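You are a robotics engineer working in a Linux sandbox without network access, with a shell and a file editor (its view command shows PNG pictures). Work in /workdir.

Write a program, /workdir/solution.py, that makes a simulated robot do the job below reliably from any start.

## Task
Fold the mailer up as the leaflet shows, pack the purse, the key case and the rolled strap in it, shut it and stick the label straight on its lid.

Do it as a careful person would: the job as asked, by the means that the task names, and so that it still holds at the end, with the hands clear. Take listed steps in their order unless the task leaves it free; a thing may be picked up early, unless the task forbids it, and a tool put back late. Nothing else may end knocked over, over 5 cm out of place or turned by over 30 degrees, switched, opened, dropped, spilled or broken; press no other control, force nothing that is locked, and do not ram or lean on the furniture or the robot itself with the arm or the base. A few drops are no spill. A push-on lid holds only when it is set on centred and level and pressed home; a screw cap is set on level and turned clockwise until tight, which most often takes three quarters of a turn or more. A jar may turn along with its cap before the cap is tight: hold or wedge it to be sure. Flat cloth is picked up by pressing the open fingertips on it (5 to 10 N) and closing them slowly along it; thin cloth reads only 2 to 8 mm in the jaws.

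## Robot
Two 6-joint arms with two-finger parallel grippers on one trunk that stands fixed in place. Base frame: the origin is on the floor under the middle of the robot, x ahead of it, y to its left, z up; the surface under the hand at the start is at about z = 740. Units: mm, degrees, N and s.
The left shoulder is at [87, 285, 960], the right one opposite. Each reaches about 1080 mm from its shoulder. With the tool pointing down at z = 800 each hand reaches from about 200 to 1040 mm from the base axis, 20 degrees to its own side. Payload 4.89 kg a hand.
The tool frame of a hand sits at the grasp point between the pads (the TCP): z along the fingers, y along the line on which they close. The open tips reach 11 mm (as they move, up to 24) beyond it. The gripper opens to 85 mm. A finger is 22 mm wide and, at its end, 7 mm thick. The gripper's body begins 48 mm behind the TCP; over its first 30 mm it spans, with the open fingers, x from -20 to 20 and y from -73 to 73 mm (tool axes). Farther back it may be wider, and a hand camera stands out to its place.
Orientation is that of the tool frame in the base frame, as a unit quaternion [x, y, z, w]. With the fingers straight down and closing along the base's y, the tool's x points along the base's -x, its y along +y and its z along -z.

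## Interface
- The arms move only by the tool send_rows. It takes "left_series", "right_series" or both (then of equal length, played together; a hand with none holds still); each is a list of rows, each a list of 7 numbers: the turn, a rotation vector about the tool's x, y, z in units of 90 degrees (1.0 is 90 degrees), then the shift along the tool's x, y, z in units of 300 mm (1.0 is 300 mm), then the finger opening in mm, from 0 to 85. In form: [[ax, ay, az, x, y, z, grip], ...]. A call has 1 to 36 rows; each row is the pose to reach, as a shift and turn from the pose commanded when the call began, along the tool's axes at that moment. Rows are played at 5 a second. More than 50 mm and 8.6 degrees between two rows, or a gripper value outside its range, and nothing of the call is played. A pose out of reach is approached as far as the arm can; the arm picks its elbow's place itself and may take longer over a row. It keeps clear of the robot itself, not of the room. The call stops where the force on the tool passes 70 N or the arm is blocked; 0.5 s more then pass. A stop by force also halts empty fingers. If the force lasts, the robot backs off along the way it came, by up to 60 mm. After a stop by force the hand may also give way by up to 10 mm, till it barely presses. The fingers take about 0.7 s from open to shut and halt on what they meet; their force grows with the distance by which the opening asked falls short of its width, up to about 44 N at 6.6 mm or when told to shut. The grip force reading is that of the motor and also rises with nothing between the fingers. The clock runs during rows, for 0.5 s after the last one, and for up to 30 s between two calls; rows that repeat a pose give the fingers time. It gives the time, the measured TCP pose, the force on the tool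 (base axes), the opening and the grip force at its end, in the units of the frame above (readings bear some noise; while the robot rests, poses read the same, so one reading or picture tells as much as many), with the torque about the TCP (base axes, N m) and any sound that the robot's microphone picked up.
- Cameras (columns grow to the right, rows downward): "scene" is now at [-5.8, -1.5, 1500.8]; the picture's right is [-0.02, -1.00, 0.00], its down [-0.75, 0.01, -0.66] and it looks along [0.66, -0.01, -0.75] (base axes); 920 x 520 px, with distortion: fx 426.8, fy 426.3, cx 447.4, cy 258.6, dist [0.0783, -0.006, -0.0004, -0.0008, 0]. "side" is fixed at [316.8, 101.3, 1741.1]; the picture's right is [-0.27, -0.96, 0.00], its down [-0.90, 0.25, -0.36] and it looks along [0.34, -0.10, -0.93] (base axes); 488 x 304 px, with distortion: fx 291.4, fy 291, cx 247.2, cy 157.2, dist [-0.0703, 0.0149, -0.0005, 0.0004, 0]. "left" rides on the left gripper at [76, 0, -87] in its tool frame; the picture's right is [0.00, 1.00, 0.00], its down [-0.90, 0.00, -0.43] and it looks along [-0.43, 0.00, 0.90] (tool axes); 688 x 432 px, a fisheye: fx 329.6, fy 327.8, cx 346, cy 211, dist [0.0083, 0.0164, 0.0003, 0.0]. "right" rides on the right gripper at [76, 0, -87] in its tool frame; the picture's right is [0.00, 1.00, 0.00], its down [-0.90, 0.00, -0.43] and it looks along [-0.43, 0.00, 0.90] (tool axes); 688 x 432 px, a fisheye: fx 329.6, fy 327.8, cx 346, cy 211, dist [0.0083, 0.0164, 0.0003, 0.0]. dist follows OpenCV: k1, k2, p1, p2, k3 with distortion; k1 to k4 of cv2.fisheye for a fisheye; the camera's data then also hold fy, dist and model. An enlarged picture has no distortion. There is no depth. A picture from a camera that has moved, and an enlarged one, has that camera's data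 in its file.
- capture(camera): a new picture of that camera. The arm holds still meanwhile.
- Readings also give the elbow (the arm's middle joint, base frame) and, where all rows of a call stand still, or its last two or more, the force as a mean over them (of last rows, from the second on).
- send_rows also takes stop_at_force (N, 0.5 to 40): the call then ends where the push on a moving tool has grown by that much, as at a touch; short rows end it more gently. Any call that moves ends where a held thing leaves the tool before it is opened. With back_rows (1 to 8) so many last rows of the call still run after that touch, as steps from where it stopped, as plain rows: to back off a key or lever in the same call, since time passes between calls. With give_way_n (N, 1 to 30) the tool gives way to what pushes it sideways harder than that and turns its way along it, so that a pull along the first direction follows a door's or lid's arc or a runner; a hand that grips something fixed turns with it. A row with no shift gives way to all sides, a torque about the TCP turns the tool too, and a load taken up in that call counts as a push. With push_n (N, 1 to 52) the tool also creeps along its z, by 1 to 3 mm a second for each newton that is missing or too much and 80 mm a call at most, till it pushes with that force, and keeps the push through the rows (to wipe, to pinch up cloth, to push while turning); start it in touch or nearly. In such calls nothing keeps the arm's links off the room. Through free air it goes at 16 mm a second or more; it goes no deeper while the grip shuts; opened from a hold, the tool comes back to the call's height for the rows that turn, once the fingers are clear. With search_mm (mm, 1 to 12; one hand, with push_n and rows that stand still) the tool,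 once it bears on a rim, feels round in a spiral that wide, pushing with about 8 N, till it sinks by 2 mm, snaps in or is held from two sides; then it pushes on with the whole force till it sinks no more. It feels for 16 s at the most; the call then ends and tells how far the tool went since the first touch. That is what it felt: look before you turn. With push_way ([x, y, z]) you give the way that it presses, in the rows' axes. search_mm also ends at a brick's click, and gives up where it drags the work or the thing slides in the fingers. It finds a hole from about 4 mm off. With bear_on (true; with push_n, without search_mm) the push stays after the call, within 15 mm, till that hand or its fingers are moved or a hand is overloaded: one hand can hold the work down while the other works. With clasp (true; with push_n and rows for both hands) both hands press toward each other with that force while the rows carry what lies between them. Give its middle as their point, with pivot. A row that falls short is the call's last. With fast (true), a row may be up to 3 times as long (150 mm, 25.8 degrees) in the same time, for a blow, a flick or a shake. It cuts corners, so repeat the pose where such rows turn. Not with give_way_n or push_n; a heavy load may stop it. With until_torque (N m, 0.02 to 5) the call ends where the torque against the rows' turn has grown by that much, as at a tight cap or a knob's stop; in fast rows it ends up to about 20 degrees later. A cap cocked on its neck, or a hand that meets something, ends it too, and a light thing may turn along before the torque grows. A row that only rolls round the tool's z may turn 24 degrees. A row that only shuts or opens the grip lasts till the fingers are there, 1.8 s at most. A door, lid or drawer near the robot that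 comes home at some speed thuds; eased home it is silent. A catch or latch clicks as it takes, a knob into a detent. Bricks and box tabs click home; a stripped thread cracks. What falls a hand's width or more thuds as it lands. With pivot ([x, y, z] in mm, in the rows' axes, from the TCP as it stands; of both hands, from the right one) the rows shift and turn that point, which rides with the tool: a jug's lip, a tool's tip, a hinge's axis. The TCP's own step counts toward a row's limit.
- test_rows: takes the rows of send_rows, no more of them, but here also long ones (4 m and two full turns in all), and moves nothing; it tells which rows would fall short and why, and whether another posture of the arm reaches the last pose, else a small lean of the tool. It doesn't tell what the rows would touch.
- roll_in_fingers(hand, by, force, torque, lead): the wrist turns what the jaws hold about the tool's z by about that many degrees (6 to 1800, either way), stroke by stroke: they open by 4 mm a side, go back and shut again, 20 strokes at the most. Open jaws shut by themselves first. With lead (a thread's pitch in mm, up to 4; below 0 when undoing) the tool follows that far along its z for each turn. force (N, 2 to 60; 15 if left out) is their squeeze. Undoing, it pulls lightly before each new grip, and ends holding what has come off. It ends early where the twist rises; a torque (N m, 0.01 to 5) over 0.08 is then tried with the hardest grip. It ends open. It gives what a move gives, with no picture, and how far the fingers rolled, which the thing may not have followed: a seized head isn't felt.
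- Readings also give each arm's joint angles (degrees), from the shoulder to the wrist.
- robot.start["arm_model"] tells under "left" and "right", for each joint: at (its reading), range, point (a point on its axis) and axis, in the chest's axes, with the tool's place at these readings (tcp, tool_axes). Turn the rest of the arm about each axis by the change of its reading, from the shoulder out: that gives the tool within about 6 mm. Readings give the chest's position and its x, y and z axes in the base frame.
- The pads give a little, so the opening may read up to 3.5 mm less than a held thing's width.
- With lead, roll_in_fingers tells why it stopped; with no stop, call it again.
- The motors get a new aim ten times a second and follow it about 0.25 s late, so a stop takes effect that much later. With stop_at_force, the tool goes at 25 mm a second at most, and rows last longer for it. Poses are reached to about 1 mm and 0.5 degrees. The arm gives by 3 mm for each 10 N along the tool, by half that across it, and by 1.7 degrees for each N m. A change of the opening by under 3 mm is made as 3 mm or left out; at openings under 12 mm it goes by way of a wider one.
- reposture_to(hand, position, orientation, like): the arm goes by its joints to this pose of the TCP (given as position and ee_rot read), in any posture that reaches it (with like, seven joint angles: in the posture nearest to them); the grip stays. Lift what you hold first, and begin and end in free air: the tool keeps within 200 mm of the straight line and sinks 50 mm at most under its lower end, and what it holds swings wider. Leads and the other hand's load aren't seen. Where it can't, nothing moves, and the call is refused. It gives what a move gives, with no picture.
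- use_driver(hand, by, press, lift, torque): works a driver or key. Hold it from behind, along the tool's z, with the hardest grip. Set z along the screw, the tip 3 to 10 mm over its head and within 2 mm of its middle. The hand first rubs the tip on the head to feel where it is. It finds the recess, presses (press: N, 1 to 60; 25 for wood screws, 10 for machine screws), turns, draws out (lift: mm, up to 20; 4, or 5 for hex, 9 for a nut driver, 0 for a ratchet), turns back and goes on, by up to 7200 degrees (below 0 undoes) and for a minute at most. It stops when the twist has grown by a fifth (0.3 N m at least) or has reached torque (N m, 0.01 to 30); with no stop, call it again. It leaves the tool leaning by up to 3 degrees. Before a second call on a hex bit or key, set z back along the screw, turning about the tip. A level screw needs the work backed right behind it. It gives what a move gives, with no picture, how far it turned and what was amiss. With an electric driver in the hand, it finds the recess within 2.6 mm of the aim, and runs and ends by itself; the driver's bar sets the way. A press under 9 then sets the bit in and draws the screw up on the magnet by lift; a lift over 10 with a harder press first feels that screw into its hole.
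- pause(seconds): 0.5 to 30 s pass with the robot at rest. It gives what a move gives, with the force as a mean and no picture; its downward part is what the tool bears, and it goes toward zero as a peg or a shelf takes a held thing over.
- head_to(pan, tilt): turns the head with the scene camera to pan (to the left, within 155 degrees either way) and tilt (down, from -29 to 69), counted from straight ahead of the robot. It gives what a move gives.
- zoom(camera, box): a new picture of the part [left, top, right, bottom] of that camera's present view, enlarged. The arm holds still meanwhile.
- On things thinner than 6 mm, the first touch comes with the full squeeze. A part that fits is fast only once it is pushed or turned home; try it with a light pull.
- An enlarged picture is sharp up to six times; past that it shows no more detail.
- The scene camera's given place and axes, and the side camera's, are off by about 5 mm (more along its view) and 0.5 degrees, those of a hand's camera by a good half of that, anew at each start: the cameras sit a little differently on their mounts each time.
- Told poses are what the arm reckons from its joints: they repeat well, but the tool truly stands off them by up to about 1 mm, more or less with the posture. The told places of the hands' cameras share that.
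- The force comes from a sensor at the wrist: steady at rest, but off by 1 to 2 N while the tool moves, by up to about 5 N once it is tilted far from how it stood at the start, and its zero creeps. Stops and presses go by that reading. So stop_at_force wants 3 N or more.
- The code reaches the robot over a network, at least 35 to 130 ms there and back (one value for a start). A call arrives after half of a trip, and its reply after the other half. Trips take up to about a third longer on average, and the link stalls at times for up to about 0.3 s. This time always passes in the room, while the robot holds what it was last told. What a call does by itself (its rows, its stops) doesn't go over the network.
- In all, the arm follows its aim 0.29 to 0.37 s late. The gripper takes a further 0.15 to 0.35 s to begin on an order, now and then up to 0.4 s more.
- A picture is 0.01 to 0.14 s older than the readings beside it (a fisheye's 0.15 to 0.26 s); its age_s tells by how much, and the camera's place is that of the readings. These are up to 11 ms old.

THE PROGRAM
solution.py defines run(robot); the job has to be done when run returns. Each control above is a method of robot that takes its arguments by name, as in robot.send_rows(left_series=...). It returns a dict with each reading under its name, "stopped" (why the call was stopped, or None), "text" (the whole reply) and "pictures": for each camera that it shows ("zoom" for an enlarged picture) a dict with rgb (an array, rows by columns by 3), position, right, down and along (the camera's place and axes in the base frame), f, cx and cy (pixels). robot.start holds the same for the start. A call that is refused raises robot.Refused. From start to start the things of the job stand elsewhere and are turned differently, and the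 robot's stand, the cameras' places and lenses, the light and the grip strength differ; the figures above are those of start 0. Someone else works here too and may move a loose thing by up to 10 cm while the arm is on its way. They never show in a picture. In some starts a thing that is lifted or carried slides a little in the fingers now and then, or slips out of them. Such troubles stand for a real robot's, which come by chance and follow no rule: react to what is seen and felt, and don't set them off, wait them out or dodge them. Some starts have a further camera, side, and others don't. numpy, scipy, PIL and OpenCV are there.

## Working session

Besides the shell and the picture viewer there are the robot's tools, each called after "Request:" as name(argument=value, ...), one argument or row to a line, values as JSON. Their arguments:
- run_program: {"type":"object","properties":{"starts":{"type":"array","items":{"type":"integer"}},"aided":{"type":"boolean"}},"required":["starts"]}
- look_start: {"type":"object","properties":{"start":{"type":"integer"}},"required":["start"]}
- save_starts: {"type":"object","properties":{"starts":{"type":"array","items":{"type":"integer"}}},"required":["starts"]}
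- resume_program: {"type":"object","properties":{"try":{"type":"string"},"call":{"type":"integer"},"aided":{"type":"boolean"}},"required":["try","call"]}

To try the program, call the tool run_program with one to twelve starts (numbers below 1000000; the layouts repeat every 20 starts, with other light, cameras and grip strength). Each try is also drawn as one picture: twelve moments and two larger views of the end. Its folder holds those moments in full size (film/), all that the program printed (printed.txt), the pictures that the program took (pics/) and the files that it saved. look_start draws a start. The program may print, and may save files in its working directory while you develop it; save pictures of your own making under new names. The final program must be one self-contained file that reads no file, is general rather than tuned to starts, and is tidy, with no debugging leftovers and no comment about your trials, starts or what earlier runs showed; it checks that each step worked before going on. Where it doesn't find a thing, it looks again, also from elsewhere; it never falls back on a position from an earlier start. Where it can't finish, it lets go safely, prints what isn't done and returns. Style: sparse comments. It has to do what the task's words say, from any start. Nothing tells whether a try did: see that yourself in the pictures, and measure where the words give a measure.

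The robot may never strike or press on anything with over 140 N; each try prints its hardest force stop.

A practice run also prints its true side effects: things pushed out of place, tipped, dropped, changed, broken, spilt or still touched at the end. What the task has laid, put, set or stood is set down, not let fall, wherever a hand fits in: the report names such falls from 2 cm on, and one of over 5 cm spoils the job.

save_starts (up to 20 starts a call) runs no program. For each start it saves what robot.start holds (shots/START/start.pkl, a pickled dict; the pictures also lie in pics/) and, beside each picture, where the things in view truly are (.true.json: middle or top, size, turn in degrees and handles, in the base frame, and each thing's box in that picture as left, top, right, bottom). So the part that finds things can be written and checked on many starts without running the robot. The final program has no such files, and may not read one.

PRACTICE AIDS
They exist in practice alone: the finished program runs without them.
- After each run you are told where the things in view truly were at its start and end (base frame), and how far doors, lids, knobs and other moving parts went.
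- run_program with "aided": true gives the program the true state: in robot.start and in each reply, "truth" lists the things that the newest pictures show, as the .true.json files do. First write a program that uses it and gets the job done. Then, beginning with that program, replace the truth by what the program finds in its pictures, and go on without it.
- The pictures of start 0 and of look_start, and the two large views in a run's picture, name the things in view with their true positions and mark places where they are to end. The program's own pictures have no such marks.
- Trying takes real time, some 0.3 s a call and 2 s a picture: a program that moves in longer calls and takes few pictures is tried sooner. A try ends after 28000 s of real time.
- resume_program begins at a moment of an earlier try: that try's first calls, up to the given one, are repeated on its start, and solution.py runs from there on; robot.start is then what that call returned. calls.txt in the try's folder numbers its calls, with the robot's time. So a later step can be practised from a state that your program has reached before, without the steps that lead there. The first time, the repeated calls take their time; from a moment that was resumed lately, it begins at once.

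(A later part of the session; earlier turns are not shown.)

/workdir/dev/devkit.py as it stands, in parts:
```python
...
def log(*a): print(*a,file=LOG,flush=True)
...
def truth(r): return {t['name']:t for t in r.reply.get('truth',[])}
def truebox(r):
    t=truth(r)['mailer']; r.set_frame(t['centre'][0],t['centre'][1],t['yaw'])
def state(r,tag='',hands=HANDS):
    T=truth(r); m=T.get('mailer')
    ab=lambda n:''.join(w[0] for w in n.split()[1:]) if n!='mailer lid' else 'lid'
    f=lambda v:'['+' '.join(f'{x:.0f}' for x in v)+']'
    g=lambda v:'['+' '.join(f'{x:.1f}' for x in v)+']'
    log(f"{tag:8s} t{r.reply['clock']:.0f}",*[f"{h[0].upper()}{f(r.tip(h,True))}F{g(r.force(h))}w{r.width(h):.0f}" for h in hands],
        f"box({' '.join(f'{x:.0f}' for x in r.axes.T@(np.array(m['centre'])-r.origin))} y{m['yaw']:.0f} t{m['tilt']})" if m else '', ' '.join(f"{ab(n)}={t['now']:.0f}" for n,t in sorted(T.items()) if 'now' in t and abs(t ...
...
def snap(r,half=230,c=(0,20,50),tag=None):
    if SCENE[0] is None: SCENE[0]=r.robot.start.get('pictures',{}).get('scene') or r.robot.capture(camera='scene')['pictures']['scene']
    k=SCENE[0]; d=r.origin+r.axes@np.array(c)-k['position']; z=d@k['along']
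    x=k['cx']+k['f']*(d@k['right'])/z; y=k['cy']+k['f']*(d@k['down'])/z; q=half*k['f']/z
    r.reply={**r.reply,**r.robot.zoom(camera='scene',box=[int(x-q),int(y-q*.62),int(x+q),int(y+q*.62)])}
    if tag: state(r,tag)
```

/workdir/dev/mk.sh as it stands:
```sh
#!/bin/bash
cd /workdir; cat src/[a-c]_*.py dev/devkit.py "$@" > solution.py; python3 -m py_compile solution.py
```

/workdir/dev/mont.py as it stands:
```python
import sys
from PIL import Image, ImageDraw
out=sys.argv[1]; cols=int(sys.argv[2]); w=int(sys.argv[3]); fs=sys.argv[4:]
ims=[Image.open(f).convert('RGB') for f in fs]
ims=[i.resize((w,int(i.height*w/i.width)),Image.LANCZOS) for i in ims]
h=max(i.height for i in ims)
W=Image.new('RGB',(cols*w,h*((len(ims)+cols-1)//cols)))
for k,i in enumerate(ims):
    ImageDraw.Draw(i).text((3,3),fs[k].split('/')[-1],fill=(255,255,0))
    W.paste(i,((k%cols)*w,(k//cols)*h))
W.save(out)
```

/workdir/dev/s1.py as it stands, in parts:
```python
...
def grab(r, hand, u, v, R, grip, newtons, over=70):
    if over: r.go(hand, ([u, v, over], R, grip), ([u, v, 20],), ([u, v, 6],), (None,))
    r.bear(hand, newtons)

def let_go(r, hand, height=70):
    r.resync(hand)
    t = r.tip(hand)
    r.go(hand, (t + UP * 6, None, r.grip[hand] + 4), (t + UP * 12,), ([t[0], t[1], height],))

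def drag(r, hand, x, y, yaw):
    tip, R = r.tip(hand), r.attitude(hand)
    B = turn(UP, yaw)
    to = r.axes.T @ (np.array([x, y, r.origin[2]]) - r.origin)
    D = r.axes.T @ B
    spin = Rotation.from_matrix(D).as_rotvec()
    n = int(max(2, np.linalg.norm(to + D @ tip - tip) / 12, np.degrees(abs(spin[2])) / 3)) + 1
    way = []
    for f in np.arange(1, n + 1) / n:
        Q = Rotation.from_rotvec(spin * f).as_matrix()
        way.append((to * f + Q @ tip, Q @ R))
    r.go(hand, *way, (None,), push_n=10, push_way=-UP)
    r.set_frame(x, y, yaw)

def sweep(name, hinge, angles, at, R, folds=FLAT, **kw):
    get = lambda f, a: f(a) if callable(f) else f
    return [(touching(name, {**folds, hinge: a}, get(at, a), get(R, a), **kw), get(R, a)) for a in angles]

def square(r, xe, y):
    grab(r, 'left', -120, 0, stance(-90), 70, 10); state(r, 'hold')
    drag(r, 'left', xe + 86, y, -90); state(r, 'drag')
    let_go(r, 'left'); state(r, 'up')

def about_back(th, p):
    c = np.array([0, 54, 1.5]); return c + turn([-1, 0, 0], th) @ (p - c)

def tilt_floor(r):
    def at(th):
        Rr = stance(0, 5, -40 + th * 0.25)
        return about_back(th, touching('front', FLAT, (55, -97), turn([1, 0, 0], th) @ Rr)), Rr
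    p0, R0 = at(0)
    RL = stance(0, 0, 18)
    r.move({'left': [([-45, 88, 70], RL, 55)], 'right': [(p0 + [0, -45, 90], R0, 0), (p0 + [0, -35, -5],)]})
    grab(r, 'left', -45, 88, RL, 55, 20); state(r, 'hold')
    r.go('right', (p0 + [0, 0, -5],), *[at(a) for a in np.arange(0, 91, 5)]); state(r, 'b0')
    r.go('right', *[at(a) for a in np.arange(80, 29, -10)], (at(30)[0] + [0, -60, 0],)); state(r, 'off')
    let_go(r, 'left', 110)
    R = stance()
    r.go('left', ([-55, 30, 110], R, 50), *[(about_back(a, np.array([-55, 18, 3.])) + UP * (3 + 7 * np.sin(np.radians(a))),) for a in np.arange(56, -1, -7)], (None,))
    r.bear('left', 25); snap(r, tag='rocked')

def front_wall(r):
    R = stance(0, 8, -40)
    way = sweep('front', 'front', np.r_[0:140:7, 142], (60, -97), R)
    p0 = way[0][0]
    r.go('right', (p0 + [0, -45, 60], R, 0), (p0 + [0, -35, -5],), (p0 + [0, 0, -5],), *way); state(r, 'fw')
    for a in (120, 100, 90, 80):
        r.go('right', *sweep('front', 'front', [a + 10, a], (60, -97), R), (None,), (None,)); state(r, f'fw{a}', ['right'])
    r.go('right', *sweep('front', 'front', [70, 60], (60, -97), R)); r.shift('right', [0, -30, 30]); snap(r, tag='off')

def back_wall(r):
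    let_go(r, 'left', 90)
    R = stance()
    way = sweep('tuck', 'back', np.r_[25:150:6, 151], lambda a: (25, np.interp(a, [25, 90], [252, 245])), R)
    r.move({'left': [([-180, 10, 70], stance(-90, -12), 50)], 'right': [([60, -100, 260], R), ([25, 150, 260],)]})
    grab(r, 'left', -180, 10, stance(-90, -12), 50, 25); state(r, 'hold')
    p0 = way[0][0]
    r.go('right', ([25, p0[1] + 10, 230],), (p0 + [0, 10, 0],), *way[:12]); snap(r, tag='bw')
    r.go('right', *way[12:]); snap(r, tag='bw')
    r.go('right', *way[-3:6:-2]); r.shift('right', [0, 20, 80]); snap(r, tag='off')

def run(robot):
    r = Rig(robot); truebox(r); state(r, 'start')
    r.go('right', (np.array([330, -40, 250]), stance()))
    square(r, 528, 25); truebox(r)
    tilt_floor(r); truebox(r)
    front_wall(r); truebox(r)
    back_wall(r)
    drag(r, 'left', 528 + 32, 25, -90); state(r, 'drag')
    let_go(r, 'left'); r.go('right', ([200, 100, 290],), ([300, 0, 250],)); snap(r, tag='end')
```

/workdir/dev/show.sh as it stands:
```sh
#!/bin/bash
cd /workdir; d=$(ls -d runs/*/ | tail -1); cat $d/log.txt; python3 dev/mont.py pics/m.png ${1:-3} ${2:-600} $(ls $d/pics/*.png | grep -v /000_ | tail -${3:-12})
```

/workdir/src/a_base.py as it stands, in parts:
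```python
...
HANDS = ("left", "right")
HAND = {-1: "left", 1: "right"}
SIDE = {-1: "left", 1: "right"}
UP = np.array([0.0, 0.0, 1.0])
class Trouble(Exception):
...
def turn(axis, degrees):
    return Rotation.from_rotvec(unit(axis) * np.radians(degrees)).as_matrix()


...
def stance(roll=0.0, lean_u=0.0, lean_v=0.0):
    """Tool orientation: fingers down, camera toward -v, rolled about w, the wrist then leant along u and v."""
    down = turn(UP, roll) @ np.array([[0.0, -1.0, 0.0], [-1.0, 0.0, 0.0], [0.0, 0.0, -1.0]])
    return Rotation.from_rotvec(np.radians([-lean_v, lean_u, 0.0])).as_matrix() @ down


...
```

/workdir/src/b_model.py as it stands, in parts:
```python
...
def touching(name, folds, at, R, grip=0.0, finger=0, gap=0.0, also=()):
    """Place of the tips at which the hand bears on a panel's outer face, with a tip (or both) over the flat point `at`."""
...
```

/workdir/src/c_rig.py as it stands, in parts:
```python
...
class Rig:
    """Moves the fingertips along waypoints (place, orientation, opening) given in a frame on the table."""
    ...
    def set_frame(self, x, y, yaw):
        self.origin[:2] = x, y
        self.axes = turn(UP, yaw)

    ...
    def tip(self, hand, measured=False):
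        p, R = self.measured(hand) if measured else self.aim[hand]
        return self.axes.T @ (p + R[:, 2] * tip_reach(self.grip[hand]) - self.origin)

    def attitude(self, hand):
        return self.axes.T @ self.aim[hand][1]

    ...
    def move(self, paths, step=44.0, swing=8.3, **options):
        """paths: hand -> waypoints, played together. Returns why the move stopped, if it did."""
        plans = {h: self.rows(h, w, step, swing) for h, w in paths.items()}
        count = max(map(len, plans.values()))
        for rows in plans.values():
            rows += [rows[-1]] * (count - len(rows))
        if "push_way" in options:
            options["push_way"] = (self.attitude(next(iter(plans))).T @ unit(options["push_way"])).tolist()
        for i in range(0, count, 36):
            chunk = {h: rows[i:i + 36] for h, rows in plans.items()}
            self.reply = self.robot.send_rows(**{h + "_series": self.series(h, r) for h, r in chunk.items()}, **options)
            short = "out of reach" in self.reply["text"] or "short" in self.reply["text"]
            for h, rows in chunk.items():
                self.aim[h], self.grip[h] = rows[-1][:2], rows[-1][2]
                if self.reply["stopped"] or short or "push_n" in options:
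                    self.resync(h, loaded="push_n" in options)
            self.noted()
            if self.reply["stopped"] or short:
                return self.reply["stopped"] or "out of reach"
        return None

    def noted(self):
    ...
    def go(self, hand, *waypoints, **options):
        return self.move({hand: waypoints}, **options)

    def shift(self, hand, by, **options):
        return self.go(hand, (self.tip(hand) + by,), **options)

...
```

Request:
run_program(
  starts=[0],
  aided=true,
)

```text
start 0: the program ran to its end; ended at 72 s after 37 calls; force stops 5, the hardest at 102 N; side effects: none; picture: runs/017_start0/film.png
truly, at the start (base frame, mm): mailer middle [637.0, 42.0, 741.0], turned -81.0 degrees; purse middle [617.0, 347.0, 758.0], turned -77.0 degrees; mailer inside top [641.0, 43.0, 743.0], turned -81.0 degrees; key case middle [702.0, 357.0, 758.0], turned -88.0 degrees; rolled strap middle [786.0, 366.0, 759.0], turned 97.0 degrees; label middle [633.0, -272.0, 815.0], turned -82.0 degrees; label feeder middle [692.0, -263.0, 777.0], turned -82.0 degrees; mailer right inner wall middle [665.0, -138.0, 741.0], turned to 0.0 degrees (shut 90.0, open 0.0); mailer right wall top middle [660.0, -108.0, 741.0], turned to 0.0 degrees (shut 90.0, open 0.0); mailer right front ear middle [575.0, -82.0, 741.0], turned to -0.0 degrees (shut 90.0, open 0.0); mailer right outer wall middle [655.0, -77.0, 741.0], turned to -0.0 degrees (shut 90.0, open 0.0); mailer right back ear middle [734.0, -58.0, 741.0], turned to 0.0 degrees (shut 90.0, open 0.0); mailer front wall middle [557.0, 30.0, 741.0], turned to -0.0 degrees (shut 90.0, open 0.0); mailer left inner wall middle [610.0, 222.0, 741.0], turned to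 0.0 degrees (shut 90.0, open 0.0); order board middle [702.0, 357.0, 744.0], turned -83.0 degrees; mailer right lid wing middle [813.0, -34.0, 741.0], turned to 0.0 degrees (shut 90.0, open 0.0)
truly, at the end (base frame, mm): mailer middle [612.0, 22.0, 742.0], turned -78.0 degrees; purse middle [617.0, 347.0, 758.0], turned -77.0 degrees; mailer inside top [616.0, 23.0, 743.0], turned -78.0 degrees; key case middle [702.0, 357.0, 758.0], turned -88.0 degrees; rolled strap middle [786.0, 366.0, 759.0], turned 97.0 degrees; label middle [633.0, -272.0, 815.0], turned -82.0 degrees; mailer left inner wall middle [575.0, 201.0, 741.0], turned to 0.1 degrees (shut 90.0, open 0.0); mailer left wall top middle [581.0, 171.0, 742.0], turned to -0.1 degrees (shut 90.0, open 0.0); mailer left outer wall middle [587.0, 141.0, 742.0], turned to 0.0 degrees (shut 90.0, open 0.0); mailer left back ear middle [663.0, 149.0, 756.0], turned to 1.2 degrees (shut 90.0, open 0.0); mailer left front ear middle [510.0, 117.0, 742.0], turned to 0.1 degrees (shut 90.0, open 0.0); mailer left lid wing middle [734.0, 151.0, 799.0], turned to 1.3 degrees (shut 90.0, open 0.0); order board middle [702.0, 357.0, 744.0], turned -83.0 degrees; mailer back wall middle [688.0, 38.0, 756.0], turned to 32.1 degrees (shut 90.0, open 0.0); mailer front wall middle [532.0, 6.0, 742.0], turned to 0.0 degrees (shut 90.0, open 0.0); mailer lid middle [754.0, 51.0, 799.0], turned to -0.0 degrees (shut 90.0, open 0.0)
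truly, parts that move: mailer right inner wall turns from 90 (shut) to 0 (open) degrees: 0 at the start, 0 to 0 on the way, 0 at the end; mailer right wall top turns from 90 (shut) to 0 (open) degrees: 0 at the start, 0 to 0 on the way, 0 at the end; mailer right front ear turns from 90 (shut) to 0 (open) degrees: -0 at the start, -0 to -0 on the way, -0 at the end; mailer right outer wall turns from 90 (shut) to 0 (open) degrees: -0 at the start, -0 to -0 on the way, 0 at the end; mailer right back ear turns from 90 (shut) to 0 (open) degrees: 0 at the start, 0 to 0.4 on the way, 0.4 at the end; mailer front wall turns from 90 (shut) to 0 (open) degrees: -0 at the start, -0 to 4.5 on the way, 0 at the end; mailer left inner wall turns from 90 (shut) to 0 (open) degrees: 0 at the start, 0 to 0.1 on the way, 0.1 at the end; mailer right lid wing turns from 90 (shut) to 0 (open) degrees: 0 at the start, 0 to 0 on the way, 0 at the end
```

```bash
cd /workdir; dev/show.sh
```

```text
start    t0 L[-346 -67 302]F[0.0 0.0 0.0]w85 R[214 -55 271]F[0.0 0.0 0.0]w85 box(0 0 1 y-81 t0) 
hold     t8 L[-120 1 2]F[-0.3 -0.6 9.7]w71 R[330 -40 250]F[0.1 -0.3 -0.6]w85 box(0 0 1 y-81 t0) 
drag     t9 L[-121 1 2]F[-3.5 1.3 8.5]w71 R[315 35 250]F[0.2 -0.4 -0.4]w85 box(-3 9 1 y-87 t0) 
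up       t11 L[-120 0 66]F[0.2 -0.1 -0.8]w74 R[315 35 250]F[-0.1 -0.6 -0.5]w85 box(-3 8 2 y-88 t0) 
hold     t19 L[-43 87 5]F[-0.2 -1.4 17.7]w57 R[55 -132 -35]F[-0.3 -1.5 -1.0]w0 box(1 -0 2 y-88 t0) 
b0       t24 L[-42 92 6]F[2.9 14.6 19.7]w57 R[56 40 152]F[3.2 -10.2 -0.6]w0 box(4 57 60 y-81 t81) bw=78 fw=4 lbe=2 llw=2 lid=3
off      t27 L[-44 91 4]F[-4.3 4.1 19.3]w57 R[55 -146 60]F[-0.5 -0.5 -1.0]w0 box(10 21 33 y-81 t36) bw=35 fw=1 lbe=2 llw=2 lid=1
rocked   t36 L[-53 15 2]F[-2.6 -1.2 22.4]w48 R[55 -147 60]F[-0.1 -0.8 -1.1]w0 box(11 9 1 y-81 t0) bw=34 fw=1 lbe=1 llw=1
   > stopped in row 7 (right hand): the force on the tool passed its limit at 70 N (the readings are from after the stop); the commanded pose is now the measured one
fw       t38 L[-63 15 3]F[0.2 -0.7 3.3]w50 R[60 -115 -34]F[-1.0 -4.5 -0.2]w0 box(0 0 1 y-81 t0) bw=34 fw=1 lbe=1 llw=1
   > stopped in row 3 (right hand): the force on the tool passed its limit at 78 N (the readings are from after the stop); the commanded pose is now the measured one
fw120    t39 R[59 -116 -34]F[-1.1 -5.3 2.4]w0 box(0 0 1 y-81 t0) bw=34 fw=1 lbe=1 llw=1
   > stopped in row 3 (right hand): the force on the tool passed its limit at 79 N (the readings are from after the stop); the commanded pose is now the measured one
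fw100    t40 R[58 -116 -28]F[-0.4 -4.2 0.9]w0 box(0 0 1 y-81 t0) bw=34 fw=1 lbe=1 llw=1
   > stopped in row 3 (right hand): the force on the tool passed its limit at 101 N (the readings are from after the stop); the commanded pose is now the measured one
fw90     t41 R[57 -116 -19]F[-0.1 -5.0 2.1]w0 box(-1 0 1 y-81 t0) bw=33 fw=1 lbe=1 llw=1
   > stopped in row 3 (right hand): the force on the tool passed its limit at 102 N (the readings are from after the stop); the commanded pose is now the measured one
fw80     t42 R[56 -112 -3]F[1.6 -1.0 19.7]w0 box(-0 12 2 y-75 t0) bw=33 lbe=1 llw=1 low=1
off      t46 L[-63 15 3]F[0.1 -0.5 0.5]w49 R[60 -119 52]F[0.0 -0.6 -1.0]w0 box(-1 12 2 y-75 t0) bw=33 lbe=1 llw=1 low=1
hold     t56 L[-179 11 4]F[-0.2 -2.6 25.2]w52 R[24 145 252]F[0.2 0.0 -0.2]w0 box(0 0 2 y-75 t0) bw=33 lbe=1 llw=1
   > right hand out of reach, approached as far as the arm can: row 1 (row 1: joint 3 at its end (1 is at the shoulder); short by 22.0 mm and 0.0 degrees)
bw       t57 L[-179 10 4]F[-0.4 -2.5 24.5]w52 R[25 163 245]F[0.0 0.1 0.4]w0 box(0 0 2 y-75 t0) bw=33 lbe=1 llw=1
bw       t61 L[-179 11 4]F[-0.3 -2.7 25.5]w52 R[24 -111 99]F[-0.1 0.1 -0.2]w0 box(0 0 2 y-75 t0) lbe=1 llw=1
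   > right hand out of reach, approached as far as the arm can: row 2 (row 2: joint 3 at its end (1 is at the shoulder); short by 12.0 mm and 0.0 degrees)
off      t65 L[-179 11 4]F[-0.7 -3.3 25.9]w52 R[25 163 242]F[0.0 -0.2 0.2]w0 box(0 0 2 y-75 t0) bw=33 lbe=1 llw=1
drag     t67 L[-180 12 4]F[-0.4 4.8 10.5]w51 R[-13 247 241]F[-0.1 -0.5 -0.2]w0 box(3 52 2 y-78 t0) bw=32 lbe=1 llw=1
end      t72 L[-180 11 65]F[0.6 0.6 -0.7]w54 R[300 0 250]F[-0.4 0.4 0.0]w0 box(3 52 2 y-78 t0) bw=32 lbe=1 llw=1
```

View /workdir/pics/m.png

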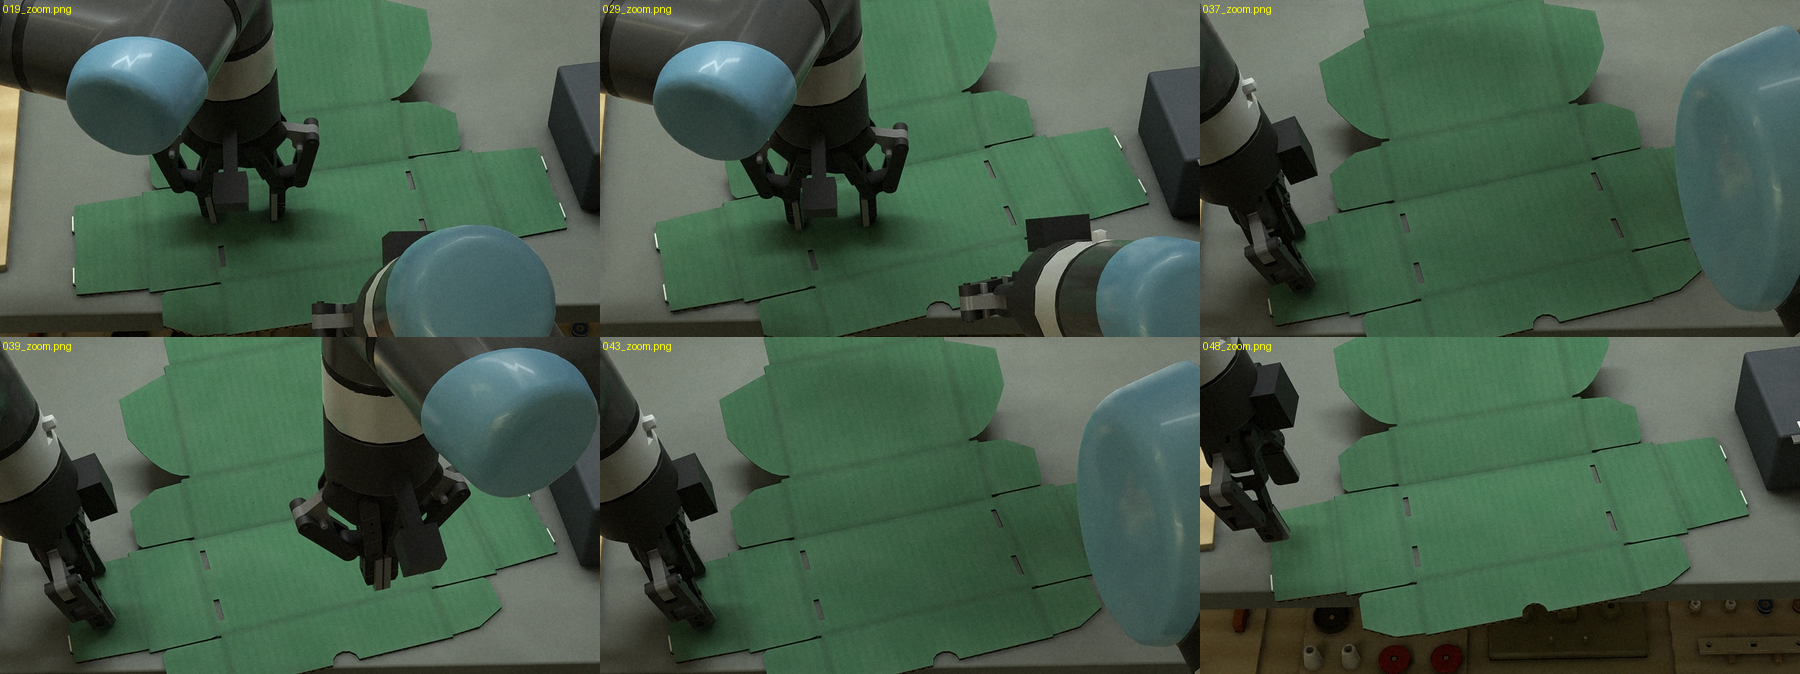

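```bash
cd /workdir; python3 - <<'E'
import re
s=open('src/c_rig.py').read()
s=s.replace('''            if self.reply["stopped"] or short:
                return self.reply["stopped"] or "out of reach"
        return None
''','''            stopped = self.reply["stopped"]
            if short or (stopped and "stop_at_force" not in options and "held thing" not in stopped):
                raise Trouble(stopped or "a pose was out of reach")
            if stopped:
                return stopped
        return None
''')
open('src/c_rig.py','w').write(s)
s=open('dev/s1.py').read()
a=s.index('def drag('); b=s.index('def sweep(')
s=s[:a]+'''def drag(r, hands, x, y, yaw):
    to = r.axes.T @ (np.array([x, y, r.origin[2]]) - r.origin)
    spin = Rotation.from_matrix(r.axes.T @ turn(UP, yaw)).as_rotvec()
    n = int(max(2, (np.linalg.norm(to) + 130 * abs(spin[2])) / 14)) + 1
    steps = [(to * f, Rotation.from_rotvec(spin * f).as_matrix()) for f in np.r_[1:n + 1, n] / n]
    r.move({h: [(t + Q @ r.tip(h), Q @ r.attitude(h)) for t, Q in steps] for h in hands}, push_n=10)
    r.set_frame(x, y, yaw)

'''+s[b:]
a=s.index('def square('); b=s.index('def about_back(')
s=s[:a]+'''def square(r, xe, y):
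    r.move({HAND[s]: [([s * 125, 0, 70], stance(), 0)] for s in SIDE})
    r.move({HAND[s]: [([s * 125, 0, 20],), ([s * 125, 0, 6],), (None,)] for s in SIDE})
    r.move({h: [(None,)] * 5 for h in HANDS}, push_n=10); state(r, 'hold')
    drag(r, HANDS, xe + 86, y, -90); state(r, 'drag')
    r.move({h: [(r.tip(h) + UP * 10,), (r.tip(h) + UP * 70,)] for h in HANDS}); state(r, 'up')

'''+s[b:]
s=s.replace("RL = stance(0, 0, 18)","RL = stance(-90, -10, 16)").replace("[([-45, 88, 70], RL, 55)]","[([-20, 88, 70], RL, 0)]").replace("grab(r, 'left', -45, 88, RL, 55, 20)","grab(r, 'left', -20, 88, RL, 0, 25)").replace("np.arange(0, 91, 5)","np.r_[0:86:5, 88]")
a=s.index('def back_wall('); b=s.index('def run(')
s=s[:a]+'''def back_wall(r):
    let_go(r, 'left', 90)
    R = stance(0, 40, 0)
    way = sweep('tuck', 'back', np.r_[22:150:6, 151], lambda a: (np.interp(a, [40, 90], [64, 50]), 232), R, also=('lid', 'right wing'))
    p0 = way[0][0]
    r.move({'left': [([-180, 0, 70], stance(-90, -12), 75)], 'right': [([130, -100, 130], stance(0, 20, -20)), ([170, 100, 170], R), (p0 + [70, 0, 50],)]})
    grab(r, 'left', -180, 0, stance(-90, -12), 75, 30); state(r, 'hold')
    r.go('right', (p0 + [35, 0, 0],), *way[:12]); snap(r, tag='bw')
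    r.go('right', *way[12:]); snap(r, tag='bw')
    r.go('right', *way[-3:6:-2]); r.shift('right', [80, 0, 40]); snap(r, tag='off')

'''+s[b:]
s=s.replace("drag(r, 'left', 528 + 32, 25, -90); state(r, 'drag')\n    let_go(r, 'left'); r.go('right', ([200, 100, 290],), ([300, 0, 250],))","let_go(r, 'left'); r.go('right', ([250, 0, 200], stance()))")
s=s.replace("def run(robot):\n    r = Rig(robot); truebox(r); state(r, 'start')\n    r.go('right', (np.array([330, -40, 250]), stance()))","def main(r):")
open('dev/s1.py','w').write(s)
open('dev/devkit.py','a').write('''
def run(robot):
    r = Rig(robot)
    if 'mailer' not in truth(r): r.reply = {**r.reply, **robot.capture(camera='scene')}
    truebox(r); state(r, 'start')
    try: main(r)
    except Trouble as e:
        log('TROUBLE', e); snap(r, tag='trouble')
''')
E
dev/mk.sh dev/s1.py
```

```text
(no output)
```

Request:
run_program(
  starts=[0],
  aided=true,
)

```text
start 0: the program ran to its end; ended at 76 s after 36 calls; force stops 0; side effects: none; picture: runs/018_start0/film.png
truly, at the start (base frame, mm): mailer middle [637.0, 42.0, 741.0], turned -81.0 degrees; purse middle [617.0, 347.0, 758.0], turned -77.0 degrees; mailer inside top [641.0, 43.0, 743.0], turned -81.0 degrees; key case middle [702.0, 357.0, 758.0], turned -88.0 degrees; rolled strap middle [786.0, 366.0, 759.0], turned 97.0 degrees; label middle [633.0, -272.0, 815.0], turned -82.0 degrees; label feeder middle [692.0, -263.0, 777.0], turned -82.0 degrees; mailer right inner wall middle [665.0, -138.0, 741.0], turned to 0.0 degrees (shut 90.0, open 0.0); mailer right wall top middle [660.0, -108.0, 741.0], turned to 0.0 degrees (shut 90.0, open 0.0); mailer right front ear middle [575.0, -82.0, 741.0], turned to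 -0.0 degrees (shut 90.0, open 0.0); mailer right outer wall middle [655.0, -77.0, 741.0], turned to -0.0 degrees (shut 90.0, open 0.0); mailer right back ear middle [734.0, -58.0, 741.0], turned to 0.0 degrees (shut 90.0, open 0.0); mailer front wall middle [557.0, 30.0, 741.0], turned to -0.0 degrees (shut 90.0, open 0.0); mailer left inner wall middle [610.0, 222.0, 741.0], turned to 0.0 degrees (shut 90.0, open 0.0); order board middle [702.0, 357.0, 744.0], turned -83.0 degrees; mailer right lid wing middle [813.0, -34.0, 741.0], turned to 0.0 degrees (shut 90.0, open 0.0)
truly, at the end (base frame, mm): mailer middle [622.0, 26.0, 742.0], turned -87.0 degrees; purse middle [617.0, 347.0, 758.0], turned -77.0 degrees; mailer inside top [626.0, 26.0, 743.0], turned -87.0 degrees; key case middle [702.0, 357.0, 758.0], turned -88.0 degrees; rolled strap middle [786.0, 366.0, 759.0], turned 97.0 degrees; label middle [633.0, -272.0, 815.0], turned -82.0 degrees; mailer left inner wall middle [612.0, 208.0, 741.0], turned to 0.4 degrees (shut 90.0, open 0.0); mailer left wall top middle [613.0, 178.0, 742.0], turned to -0.4 degrees (shut 90.0, open 0.0); mailer left outer wall middle [615.0, 147.0, 742.0], turned to 0.0 degrees (shut 90.0, open 0.0); mailer left front ear middle [552.0, 136.0, 766.0], turned to -1.3 degrees (shut 90.0, open 0.0); mailer left back ear middle [680.0, 143.0, 766.0], turned to -1.1 degrees (shut 90.0, open 0.0); mailer left lid wing middle [705.0, 133.0, 844.0], turned to 0.4 degrees (shut 90.0, open 0.0); order board middle [702.0, 357.0, 744.0], turned -83.0 degrees; label feeder middle [692.0, -263.0, 777.0], turned -82.0 degrees; mailer front wall middle [559.0, 22.0, 767.0], turned to 68.5 degrees (shut 90.0, open 0.0); mailer back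 wall middle [687.0, 30.0, 767.0], turned to 68.3 degrees (shut 90.0, open 0.0)
truly, parts that move: mailer right inner wall turns from 90 (shut) to 0 (open) degrees: 0 at the start, 0 to 0 on the way, -0 at the end; mailer right wall top turns from 90 (shut) to 0 (open) degrees: 0 at the start, 0 to 0.5 on the way, 0.5 at the end; mailer right front ear turns from 90 (shut) to 0 (open) degrees: -0 at the start, -1.4 to 0.1 on the way, -1.3 at the end; mailer right outer wall turns from 90 (shut) to 0 (open) degrees: -0 at the start, -0 to 0.5 on the way, 0.1 at the end; mailer right back ear turns from 90 (shut) to 0 (open) degrees: 0 at the start, -1.1 to 0.1 on the way, -1.1 at the end; mailer front wall turns from 90 (shut) to 0 (open) degrees: -0 at the start, -0 to 135.4 on the way, 68.5 at the end; mailer left inner wall turns from 90 (shut) to 0 (open) degrees: 0 at the start, 0 to 0.9 on the way, 0.4 at the end; mailer right lid wing turns from 90 (shut) to 0 (open) degrees: 0 at the start, 0 to 0.1 on the way, 0.1 at the end
```

```bash
cd /workdir; dev/show.sh
```

```text
start    t0 L[-346 -67 302]F[0.0 0.0 0.0]w85 R[214 -55 271]F[0.0 0.0 0.0]w85 box(0 0 1 y-81 t0) 
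hold     t6 L[-125 -0 2]F[-1.2 -1.7 9.5]w0 R[125 0 3]F[1.0 -2.4 10.3]w0 box(0 0 1 y-81 t0) 
drag     t8 L[-126 1 2]F[-3.3 1.4 8.7]w0 R[124 2 3]F[-2.0 3.3 9.8]w0 box(-3 7 1 y-88 t0) 
up       t9 L[-126 0 68]F[0.1 0.3 -0.1]w0 R[125 0 68]F[-0.0 -0.1 -1.0]w0 box(-3 6 2 y-88 t0) 
hold     t16 L[-20 87 4]F[-1.0 -6.9 26.6]w0 R[56 -134 -36]F[0.1 -1.3 -0.8]w0 box(0 0 2 y-88 t0) 
b0       t21 L[-20 87 4]F[-0.4 -5.4 24.3]w0 R[55 37 150]F[-0.2 -2.0 0.2]w0 box(1 51 55 y-88 t86) bw=86 fw=4 low=1
off      t24 L[-20 87 4]F[-0.7 -5.1 24.6]w0 R[55 -147 59]F[0.2 -0.5 -1.1]w0 box(0 14 37 y-88 t41) bw=41 fw=1 low=1
rocked   t35 L[-55 19 1]F[-3.2 -4.2 25.7]w52 R[55 -147 58]F[0.6 -0.6 -1.1]w0 box(1 -0 1 y-88 t0) bw=38 fw=1
fw       t41 L[-55 20 1]F[-1.5 -0.1 23.2]w52 R[60 -23 30]F[-0.1 -6.4 1.1]w0 box(1 3 1 y-86 t0) bw=37 fw=135 lfe=-1 rfe=-1
fw120    t43 R[60 -37 39]F[-0.8 -2.0 0.7]w0 box(1 3 1 y-86 t0) bw=37 fw=116 lfe=-1 rfe=-1
fw100    t44 R[60 -55 43]F[0.2 -1.5 -0.1]w0 box(1 3 1 y-86 t0) bw=37 fw=95 lfe=-1 rfe=-1
fw90     t46 R[61 -64 42]F[0.1 -1.4 -0.7]w0 box(1 3 1 y-86 t0) bw=37 fw=84 lfe=-1 rfe=-1
fw80     t47 R[61 -71 40]F[-0.0 -1.2 -0.6]w0 box(1 3 1 y-86 t0) bw=37 fw=75 lfe=-1 rfe=-1
off      t50 L[-55 20 1]F[-1.5 1.7 24.9]w52 R[60 -116 61]F[-0.1 -0.9 -1.0]w0 box(1 3 1 y-86 t0) bw=37 fw=69 lfe=-1 rfe=-1
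hold     t60 L[-180 -1 3]F[3.6 -2.0 29.4]w78 R[135 252 30]F[0.1 1.1 -0.2]w0 box(-0 -1 2 y-86 t0) lfe=-1
bw       t64 L[-180 -1 3]F[3.2 -2.4 29.3]w78 R[51 73 176]F[0.4 2.0 -0.2]w0 box(-0 -1 10 y-86 t4) lfe=-1 liw=1 low=2 lwt=1 lid=6
bw       t67 L[-180 -1 3]F[3.5 -2.0 29.6]w78 R[50 -98 95]F[0.5 1.8 1.3]w0 box(-0 -1 2 y-86 t0) lbe=-3 lfe=-1 lid=19 rfe=-1 tf=2
off      t71 L[-180 -0 3]F[3.0 -2.3 29.7]w78 R[136 135 198]F[-0.4 0.5 -0.5]w0 box(-0 -1 2 y-86 t0) fw=68 lbe=-1 lfe=-1 tf=2
end      t75 L[-181 -2 58]F[0.5 0.1 -0.9]w79 R[250 -1 198]F[0.0 0.1 0.1]w0 box(-0 -1 2 y-87 t0) bw=68 fw=68 lbe=-1 lfe=-1
```

View /workdir/pics/m.png

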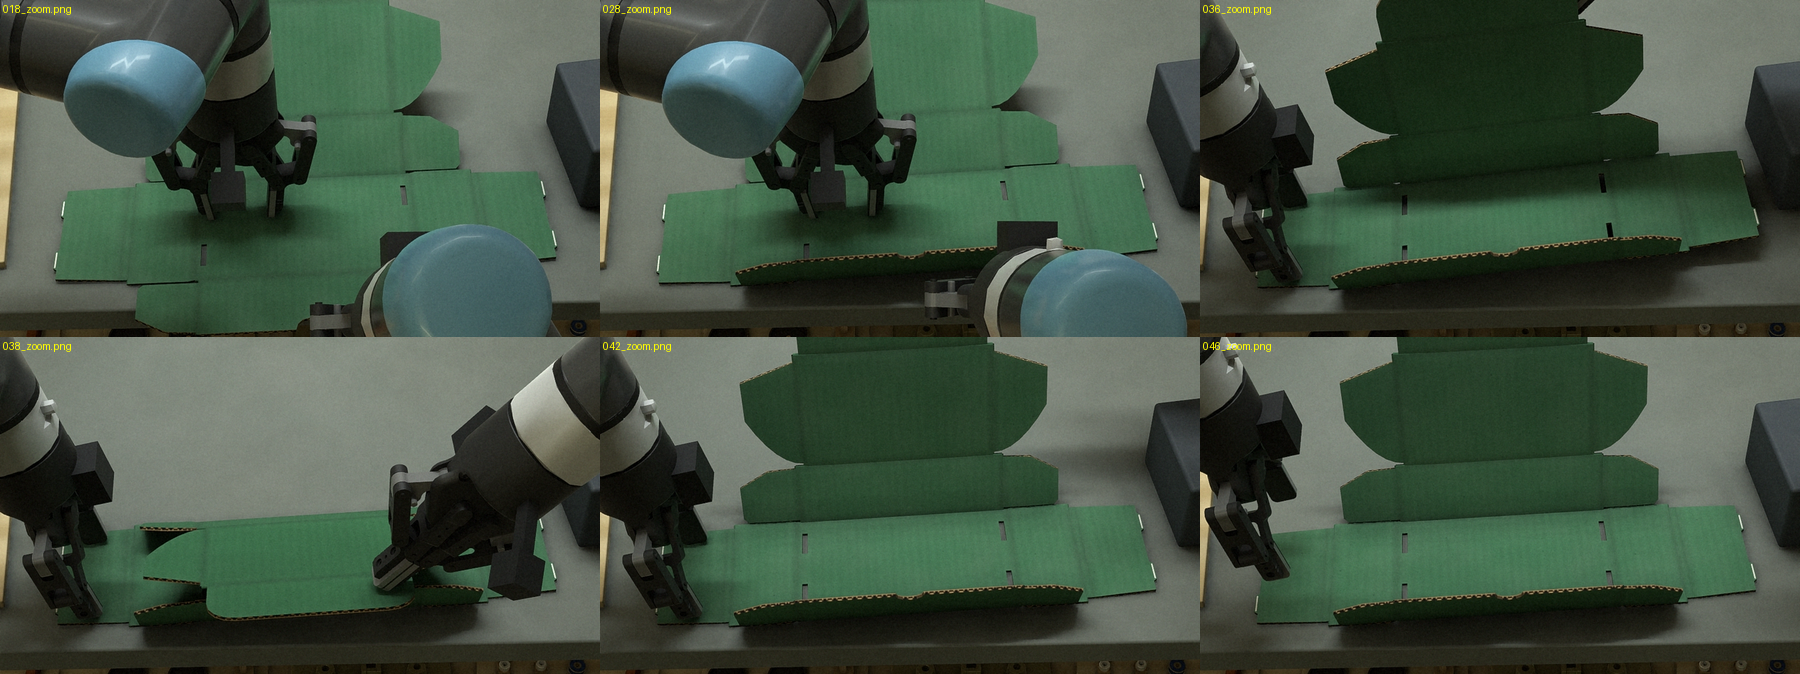

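```bash
cd /workdir; python3 - <<'E'
s=open('dev/s1.py').read()
a=s.index('def front_wall(')
s=s[:a]+'''def front_wall(r):
    R = stance(0, 8, -40)
    Rf = lambda a: stance(0, 8, np.interp(a, [110, 160], [-40, -25]))
    way = sweep('front', 'front', np.r_[0:160:8, 160], (50, -97), Rf)
    p0 = way[0][0]
    r.go('right', (p0 + [0, -45, 60], R, 0), (p0 + [0, -35, -5],), (p0 + [0, 0, -5],), *way); state(r, 'fw')
    r.go('right', *way[-3:7:-2], (way[7][0] + [0, -30, 30],)); state(r, 'off')

def back_wall(r):
    let_go(r, 'left', 90)
    R = stance(0, 40, 0)
    way = sweep('tuck', 'back', np.r_[28:131:6], lambda a: (np.interp(a, [40, 90], [64, 50]), 232), R, also=('lid', 'right wing'))
    R2 = stance(0, 15, 22)
    down = [(touching('back', {'back': 128}, (np.interp(f, [0, 1], [50, 0]), np.interp(f, [0, 1], [232, 97])), Q, also=('lid', 'tuck', 'right wing')), Q)
            for f in np.linspace(0, 1, 9)[1:] for Q in [stance(0, 40 - 25 * f, 22 * f)]]
    last = sweep('back', 'back', np.r_[134:161:5], (0, 97), R2)
    p0 = way[0][0]
    r.move({'left': [([-180, 0, 70], stance(-90, -12), 75)], 'right': [([130, -100, 130], stance(0, 20, -20)), ([170, 100, 170], R), (p0 + [70, 0, 50],)]})
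    grab(r, 'left', -180, 0, stance(-90, -12), 75, 30); state(r, 'hold')
    r.go('right', (p0 + [35, 0, 0],), *way); state(r, 'bw')
    r.go('right', *down); snap(r, tag='bw')
    r.go('right', *last); snap(r, tag='bw')
    r.go('right', *last[-3::-2], *down[::-1], *way[-3:5:-2]); r.shift('right', [90, 0, 20]); snap(r, tag='off')

def ears(r, s, fw, bw):
    me, other = HAND[s], HAND[-s]
    folds = {'front': fw, 'back': bw}
    RH = stance(0, 0, -10)
    name = SIDE[s] + ' front ear'
    R = stance(0, 8 * s, fw - 90)
    way = sweep(name, name, np.r_[-20:181:10, 186], (s * 125, -70), R, folds)
    p0 = way[0][0]
    r.move({other: [([-s * 55, -15, 110], RH, 50)], me: [([s * 190, -80, 130], R, 0), (p0 + UP * 70,)]})
    grab(r, other, -s * 55, 0, RH, 50, 25); state(r, 'hold')
    r.go(me, *way[:12]); state(r, 'fe90')
    r.go(me, *way[12:]); snap(r, tag='fe')
    r.go(me, *way[-3:9:-2], (way[9][0] + UP * 70,)); state(r, 'off')
    name = SIDE[s] + ' back ear'
    R = stance(0, 12 * s, -28)
    way = sweep(name, name, np.r_[-20:181:10, 186], (s * 125, 75), R, folds)
    p0 = way[0][0]
    r.go(me, ([s * 175, 20, 90], R), (p0 + [s * 45, 0, 10],), *way[:7]); snap(r, tag='be40')
    r.go(me, *way[7:12]); state(r, 'be90')
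    r.go(me, *way[12:]); snap(r, tag='be')
    r.go(me, *way[-3:9:-2], (way[9][0] + [s * 20, -30, 70],)); snap(r, tag='off')

def main(r):
    square(r, 522, 25); truebox(r)
    tilt_floor(r); truebox(r)
    front_wall(r); truebox(r)
    back_wall(r); truebox(r)
    let_go(r, 'left', 110); r.go('right', ([220, 0, 180], stance())); state(r, 'free')
    ears(r, 1, 79, 79)
    let_go(r, 'left', 110); truebox(r)
    ears(r, -1, 79, 79)
    let_go(r, 'right', 110)
    r.move({HAND[s]: [([s * 260, 0, 200], stance())] for s in SIDE}); snap(r, tag='end')
'''
s=s.replace("np.array([-55, 18, 3.])","np.array([-55, 26, 3.])").replace("([-55, 30, 110], R, 50)","([-55, 35, 110], R, 50)")
open('dev/s1.py','w').write(s)
E
dev/mk.sh dev/s1.py
```

```text
(no output)
```

Request:
run_program(
  starts=[0],
  aided=true,
)

```text
start 0: the program ran to its end; ended at 131 s after 62 calls; force stops 0; side effects: none; picture: runs/019_start0/film.png
truly, at the start (base frame, mm): mailer middle [637.0, 42.0, 741.0], turned -81.0 degrees; purse middle [617.0, 347.0, 758.0], turned -77.0 degrees; mailer inside top [641.0, 43.0, 743.0], turned -81.0 degrees; key case middle [702.0, 357.0, 758.0], turned -88.0 degrees; rolled strap middle [786.0, 366.0, 759.0], turned 97.0 degrees; label middle [633.0, -272.0, 815.0], turned -82.0 degrees; label feeder middle [692.0, -263.0, 777.0], turned -82.0 degrees; mailer right inner wall middle [665.0, -138.0, 741.0], turned to 0.0 degrees (shut 90.0, open 0.0); mailer right wall top middle [660.0, -108.0, 741.0], turned to 0.0 degrees (shut 90.0, open 0.0); mailer right front ear middle [575.0, -82.0, 741.0], turned to -0.0 degrees (shut 90.0, open 0.0); mailer right outer wall middle [655.0, -77.0, 741.0], turned to -0.0 degrees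 (shut 90.0, open 0.0); mailer right back ear middle [734.0, -58.0, 741.0], turned to 0.0 degrees (shut 90.0, open 0.0); mailer front wall middle [557.0, 30.0, 741.0], turned to -0.0 degrees (shut 90.0, open 0.0); mailer left inner wall middle [610.0, 222.0, 741.0], turned to 0.0 degrees (shut 90.0, open 0.0); order board middle [702.0, 357.0, 744.0], turned -83.0 degrees; mailer right lid wing middle [813.0, -34.0, 741.0], turned to 0.0 degrees (shut 90.0, open 0.0)
truly, at the end (base frame, mm): mailer middle [619.0, 24.0, 743.0], turned -90.0 degrees; purse middle [617.0, 347.0, 758.0], turned -77.0 degrees; mailer inside top [623.0, 24.0, 744.0], turned -90.0 degrees; key case middle [702.0, 357.0, 758.0], turned -88.0 degrees; rolled strap middle [786.0, 366.0, 759.0], turned 97.0 degrees; label middle [633.0, -272.0, 815.0], turned -82.0 degrees; label feeder middle [692.0, -263.0, 777.0], turned -82.0 degrees; mailer right lid wing middle [723.0, -78.0, 838.0], turned to -1.4 degrees (shut 90.0, open 0.0); mailer right inner wall middle [619.0, -159.0, 743.0], turned to -0.1 degrees (shut 90.0, open 0.0); mailer left inner wall middle [619.0, 206.0, 743.0], turned to 0.3 degrees (shut 90.0, open 0.0); mailer right wall top middle [619.0, -128.0, 743.0], turned to 0.3 degrees (shut 90.0, open 0.0); mailer left lid wing middle [722.0, 126.0, 838.0], turned to -1.2 degrees (shut 90.0, open 0.0); mailer left wall top middle [619.0, 175.0, 743.0], turned to -0.0 degrees (shut 90.0, open 0.0); mailer right back ear middle [664.0, -67.0, 775.0], turned to 88.3 degrees (shut 90.0, open 0.0); order board middle [702.0, 357.0, 744.0], turned -83.0 degrees; mailer right outer wall middle [619.0, -97.0, 743.0], turned to 0.1 degrees (shut 90.0, open 0.0)
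truly, parts that move: mailer right inner wall turns from 90 (shut) to 0 (open) degrees: 0 at the start, -0.1 to 0 on the way, -0.1 at the end; mailer right wall top turns from 90 (shut) to 0 (open) degrees: 0 at the start, 0 to 0.5 on the way, 0.3 at the end; mailer right front ear turns from 90 (shut) to 0 (open) degrees: -0 at the start, -29 to 172 on the way, 90.9 at the end; mailer right outer wall turns from 90 (shut) to 0 (open) degrees: -0 at the start, -0 to 1 on the way, 0.1 at the end; mailer right back ear turns from 90 (shut) to 0 (open) degrees: 0 at the start, -12.9 to 170.5 on the way, 88.3 at the end; mailer front wall turns from 90 (shut) to 0 (open) degrees: -0 at the start, -0 to 147.9 on the way, 28.2 at the end; mailer left inner wall turns from 90 (shut) to 0 (open) degrees: 0 at the start, 0 to 0.6 on the way, 0.3 at the end; mailer right lid wing turns from 90 (shut) to 0 (open) degrees: 0 at the start, -1.5 to 0.1 on the way, -1.4 at the end
```

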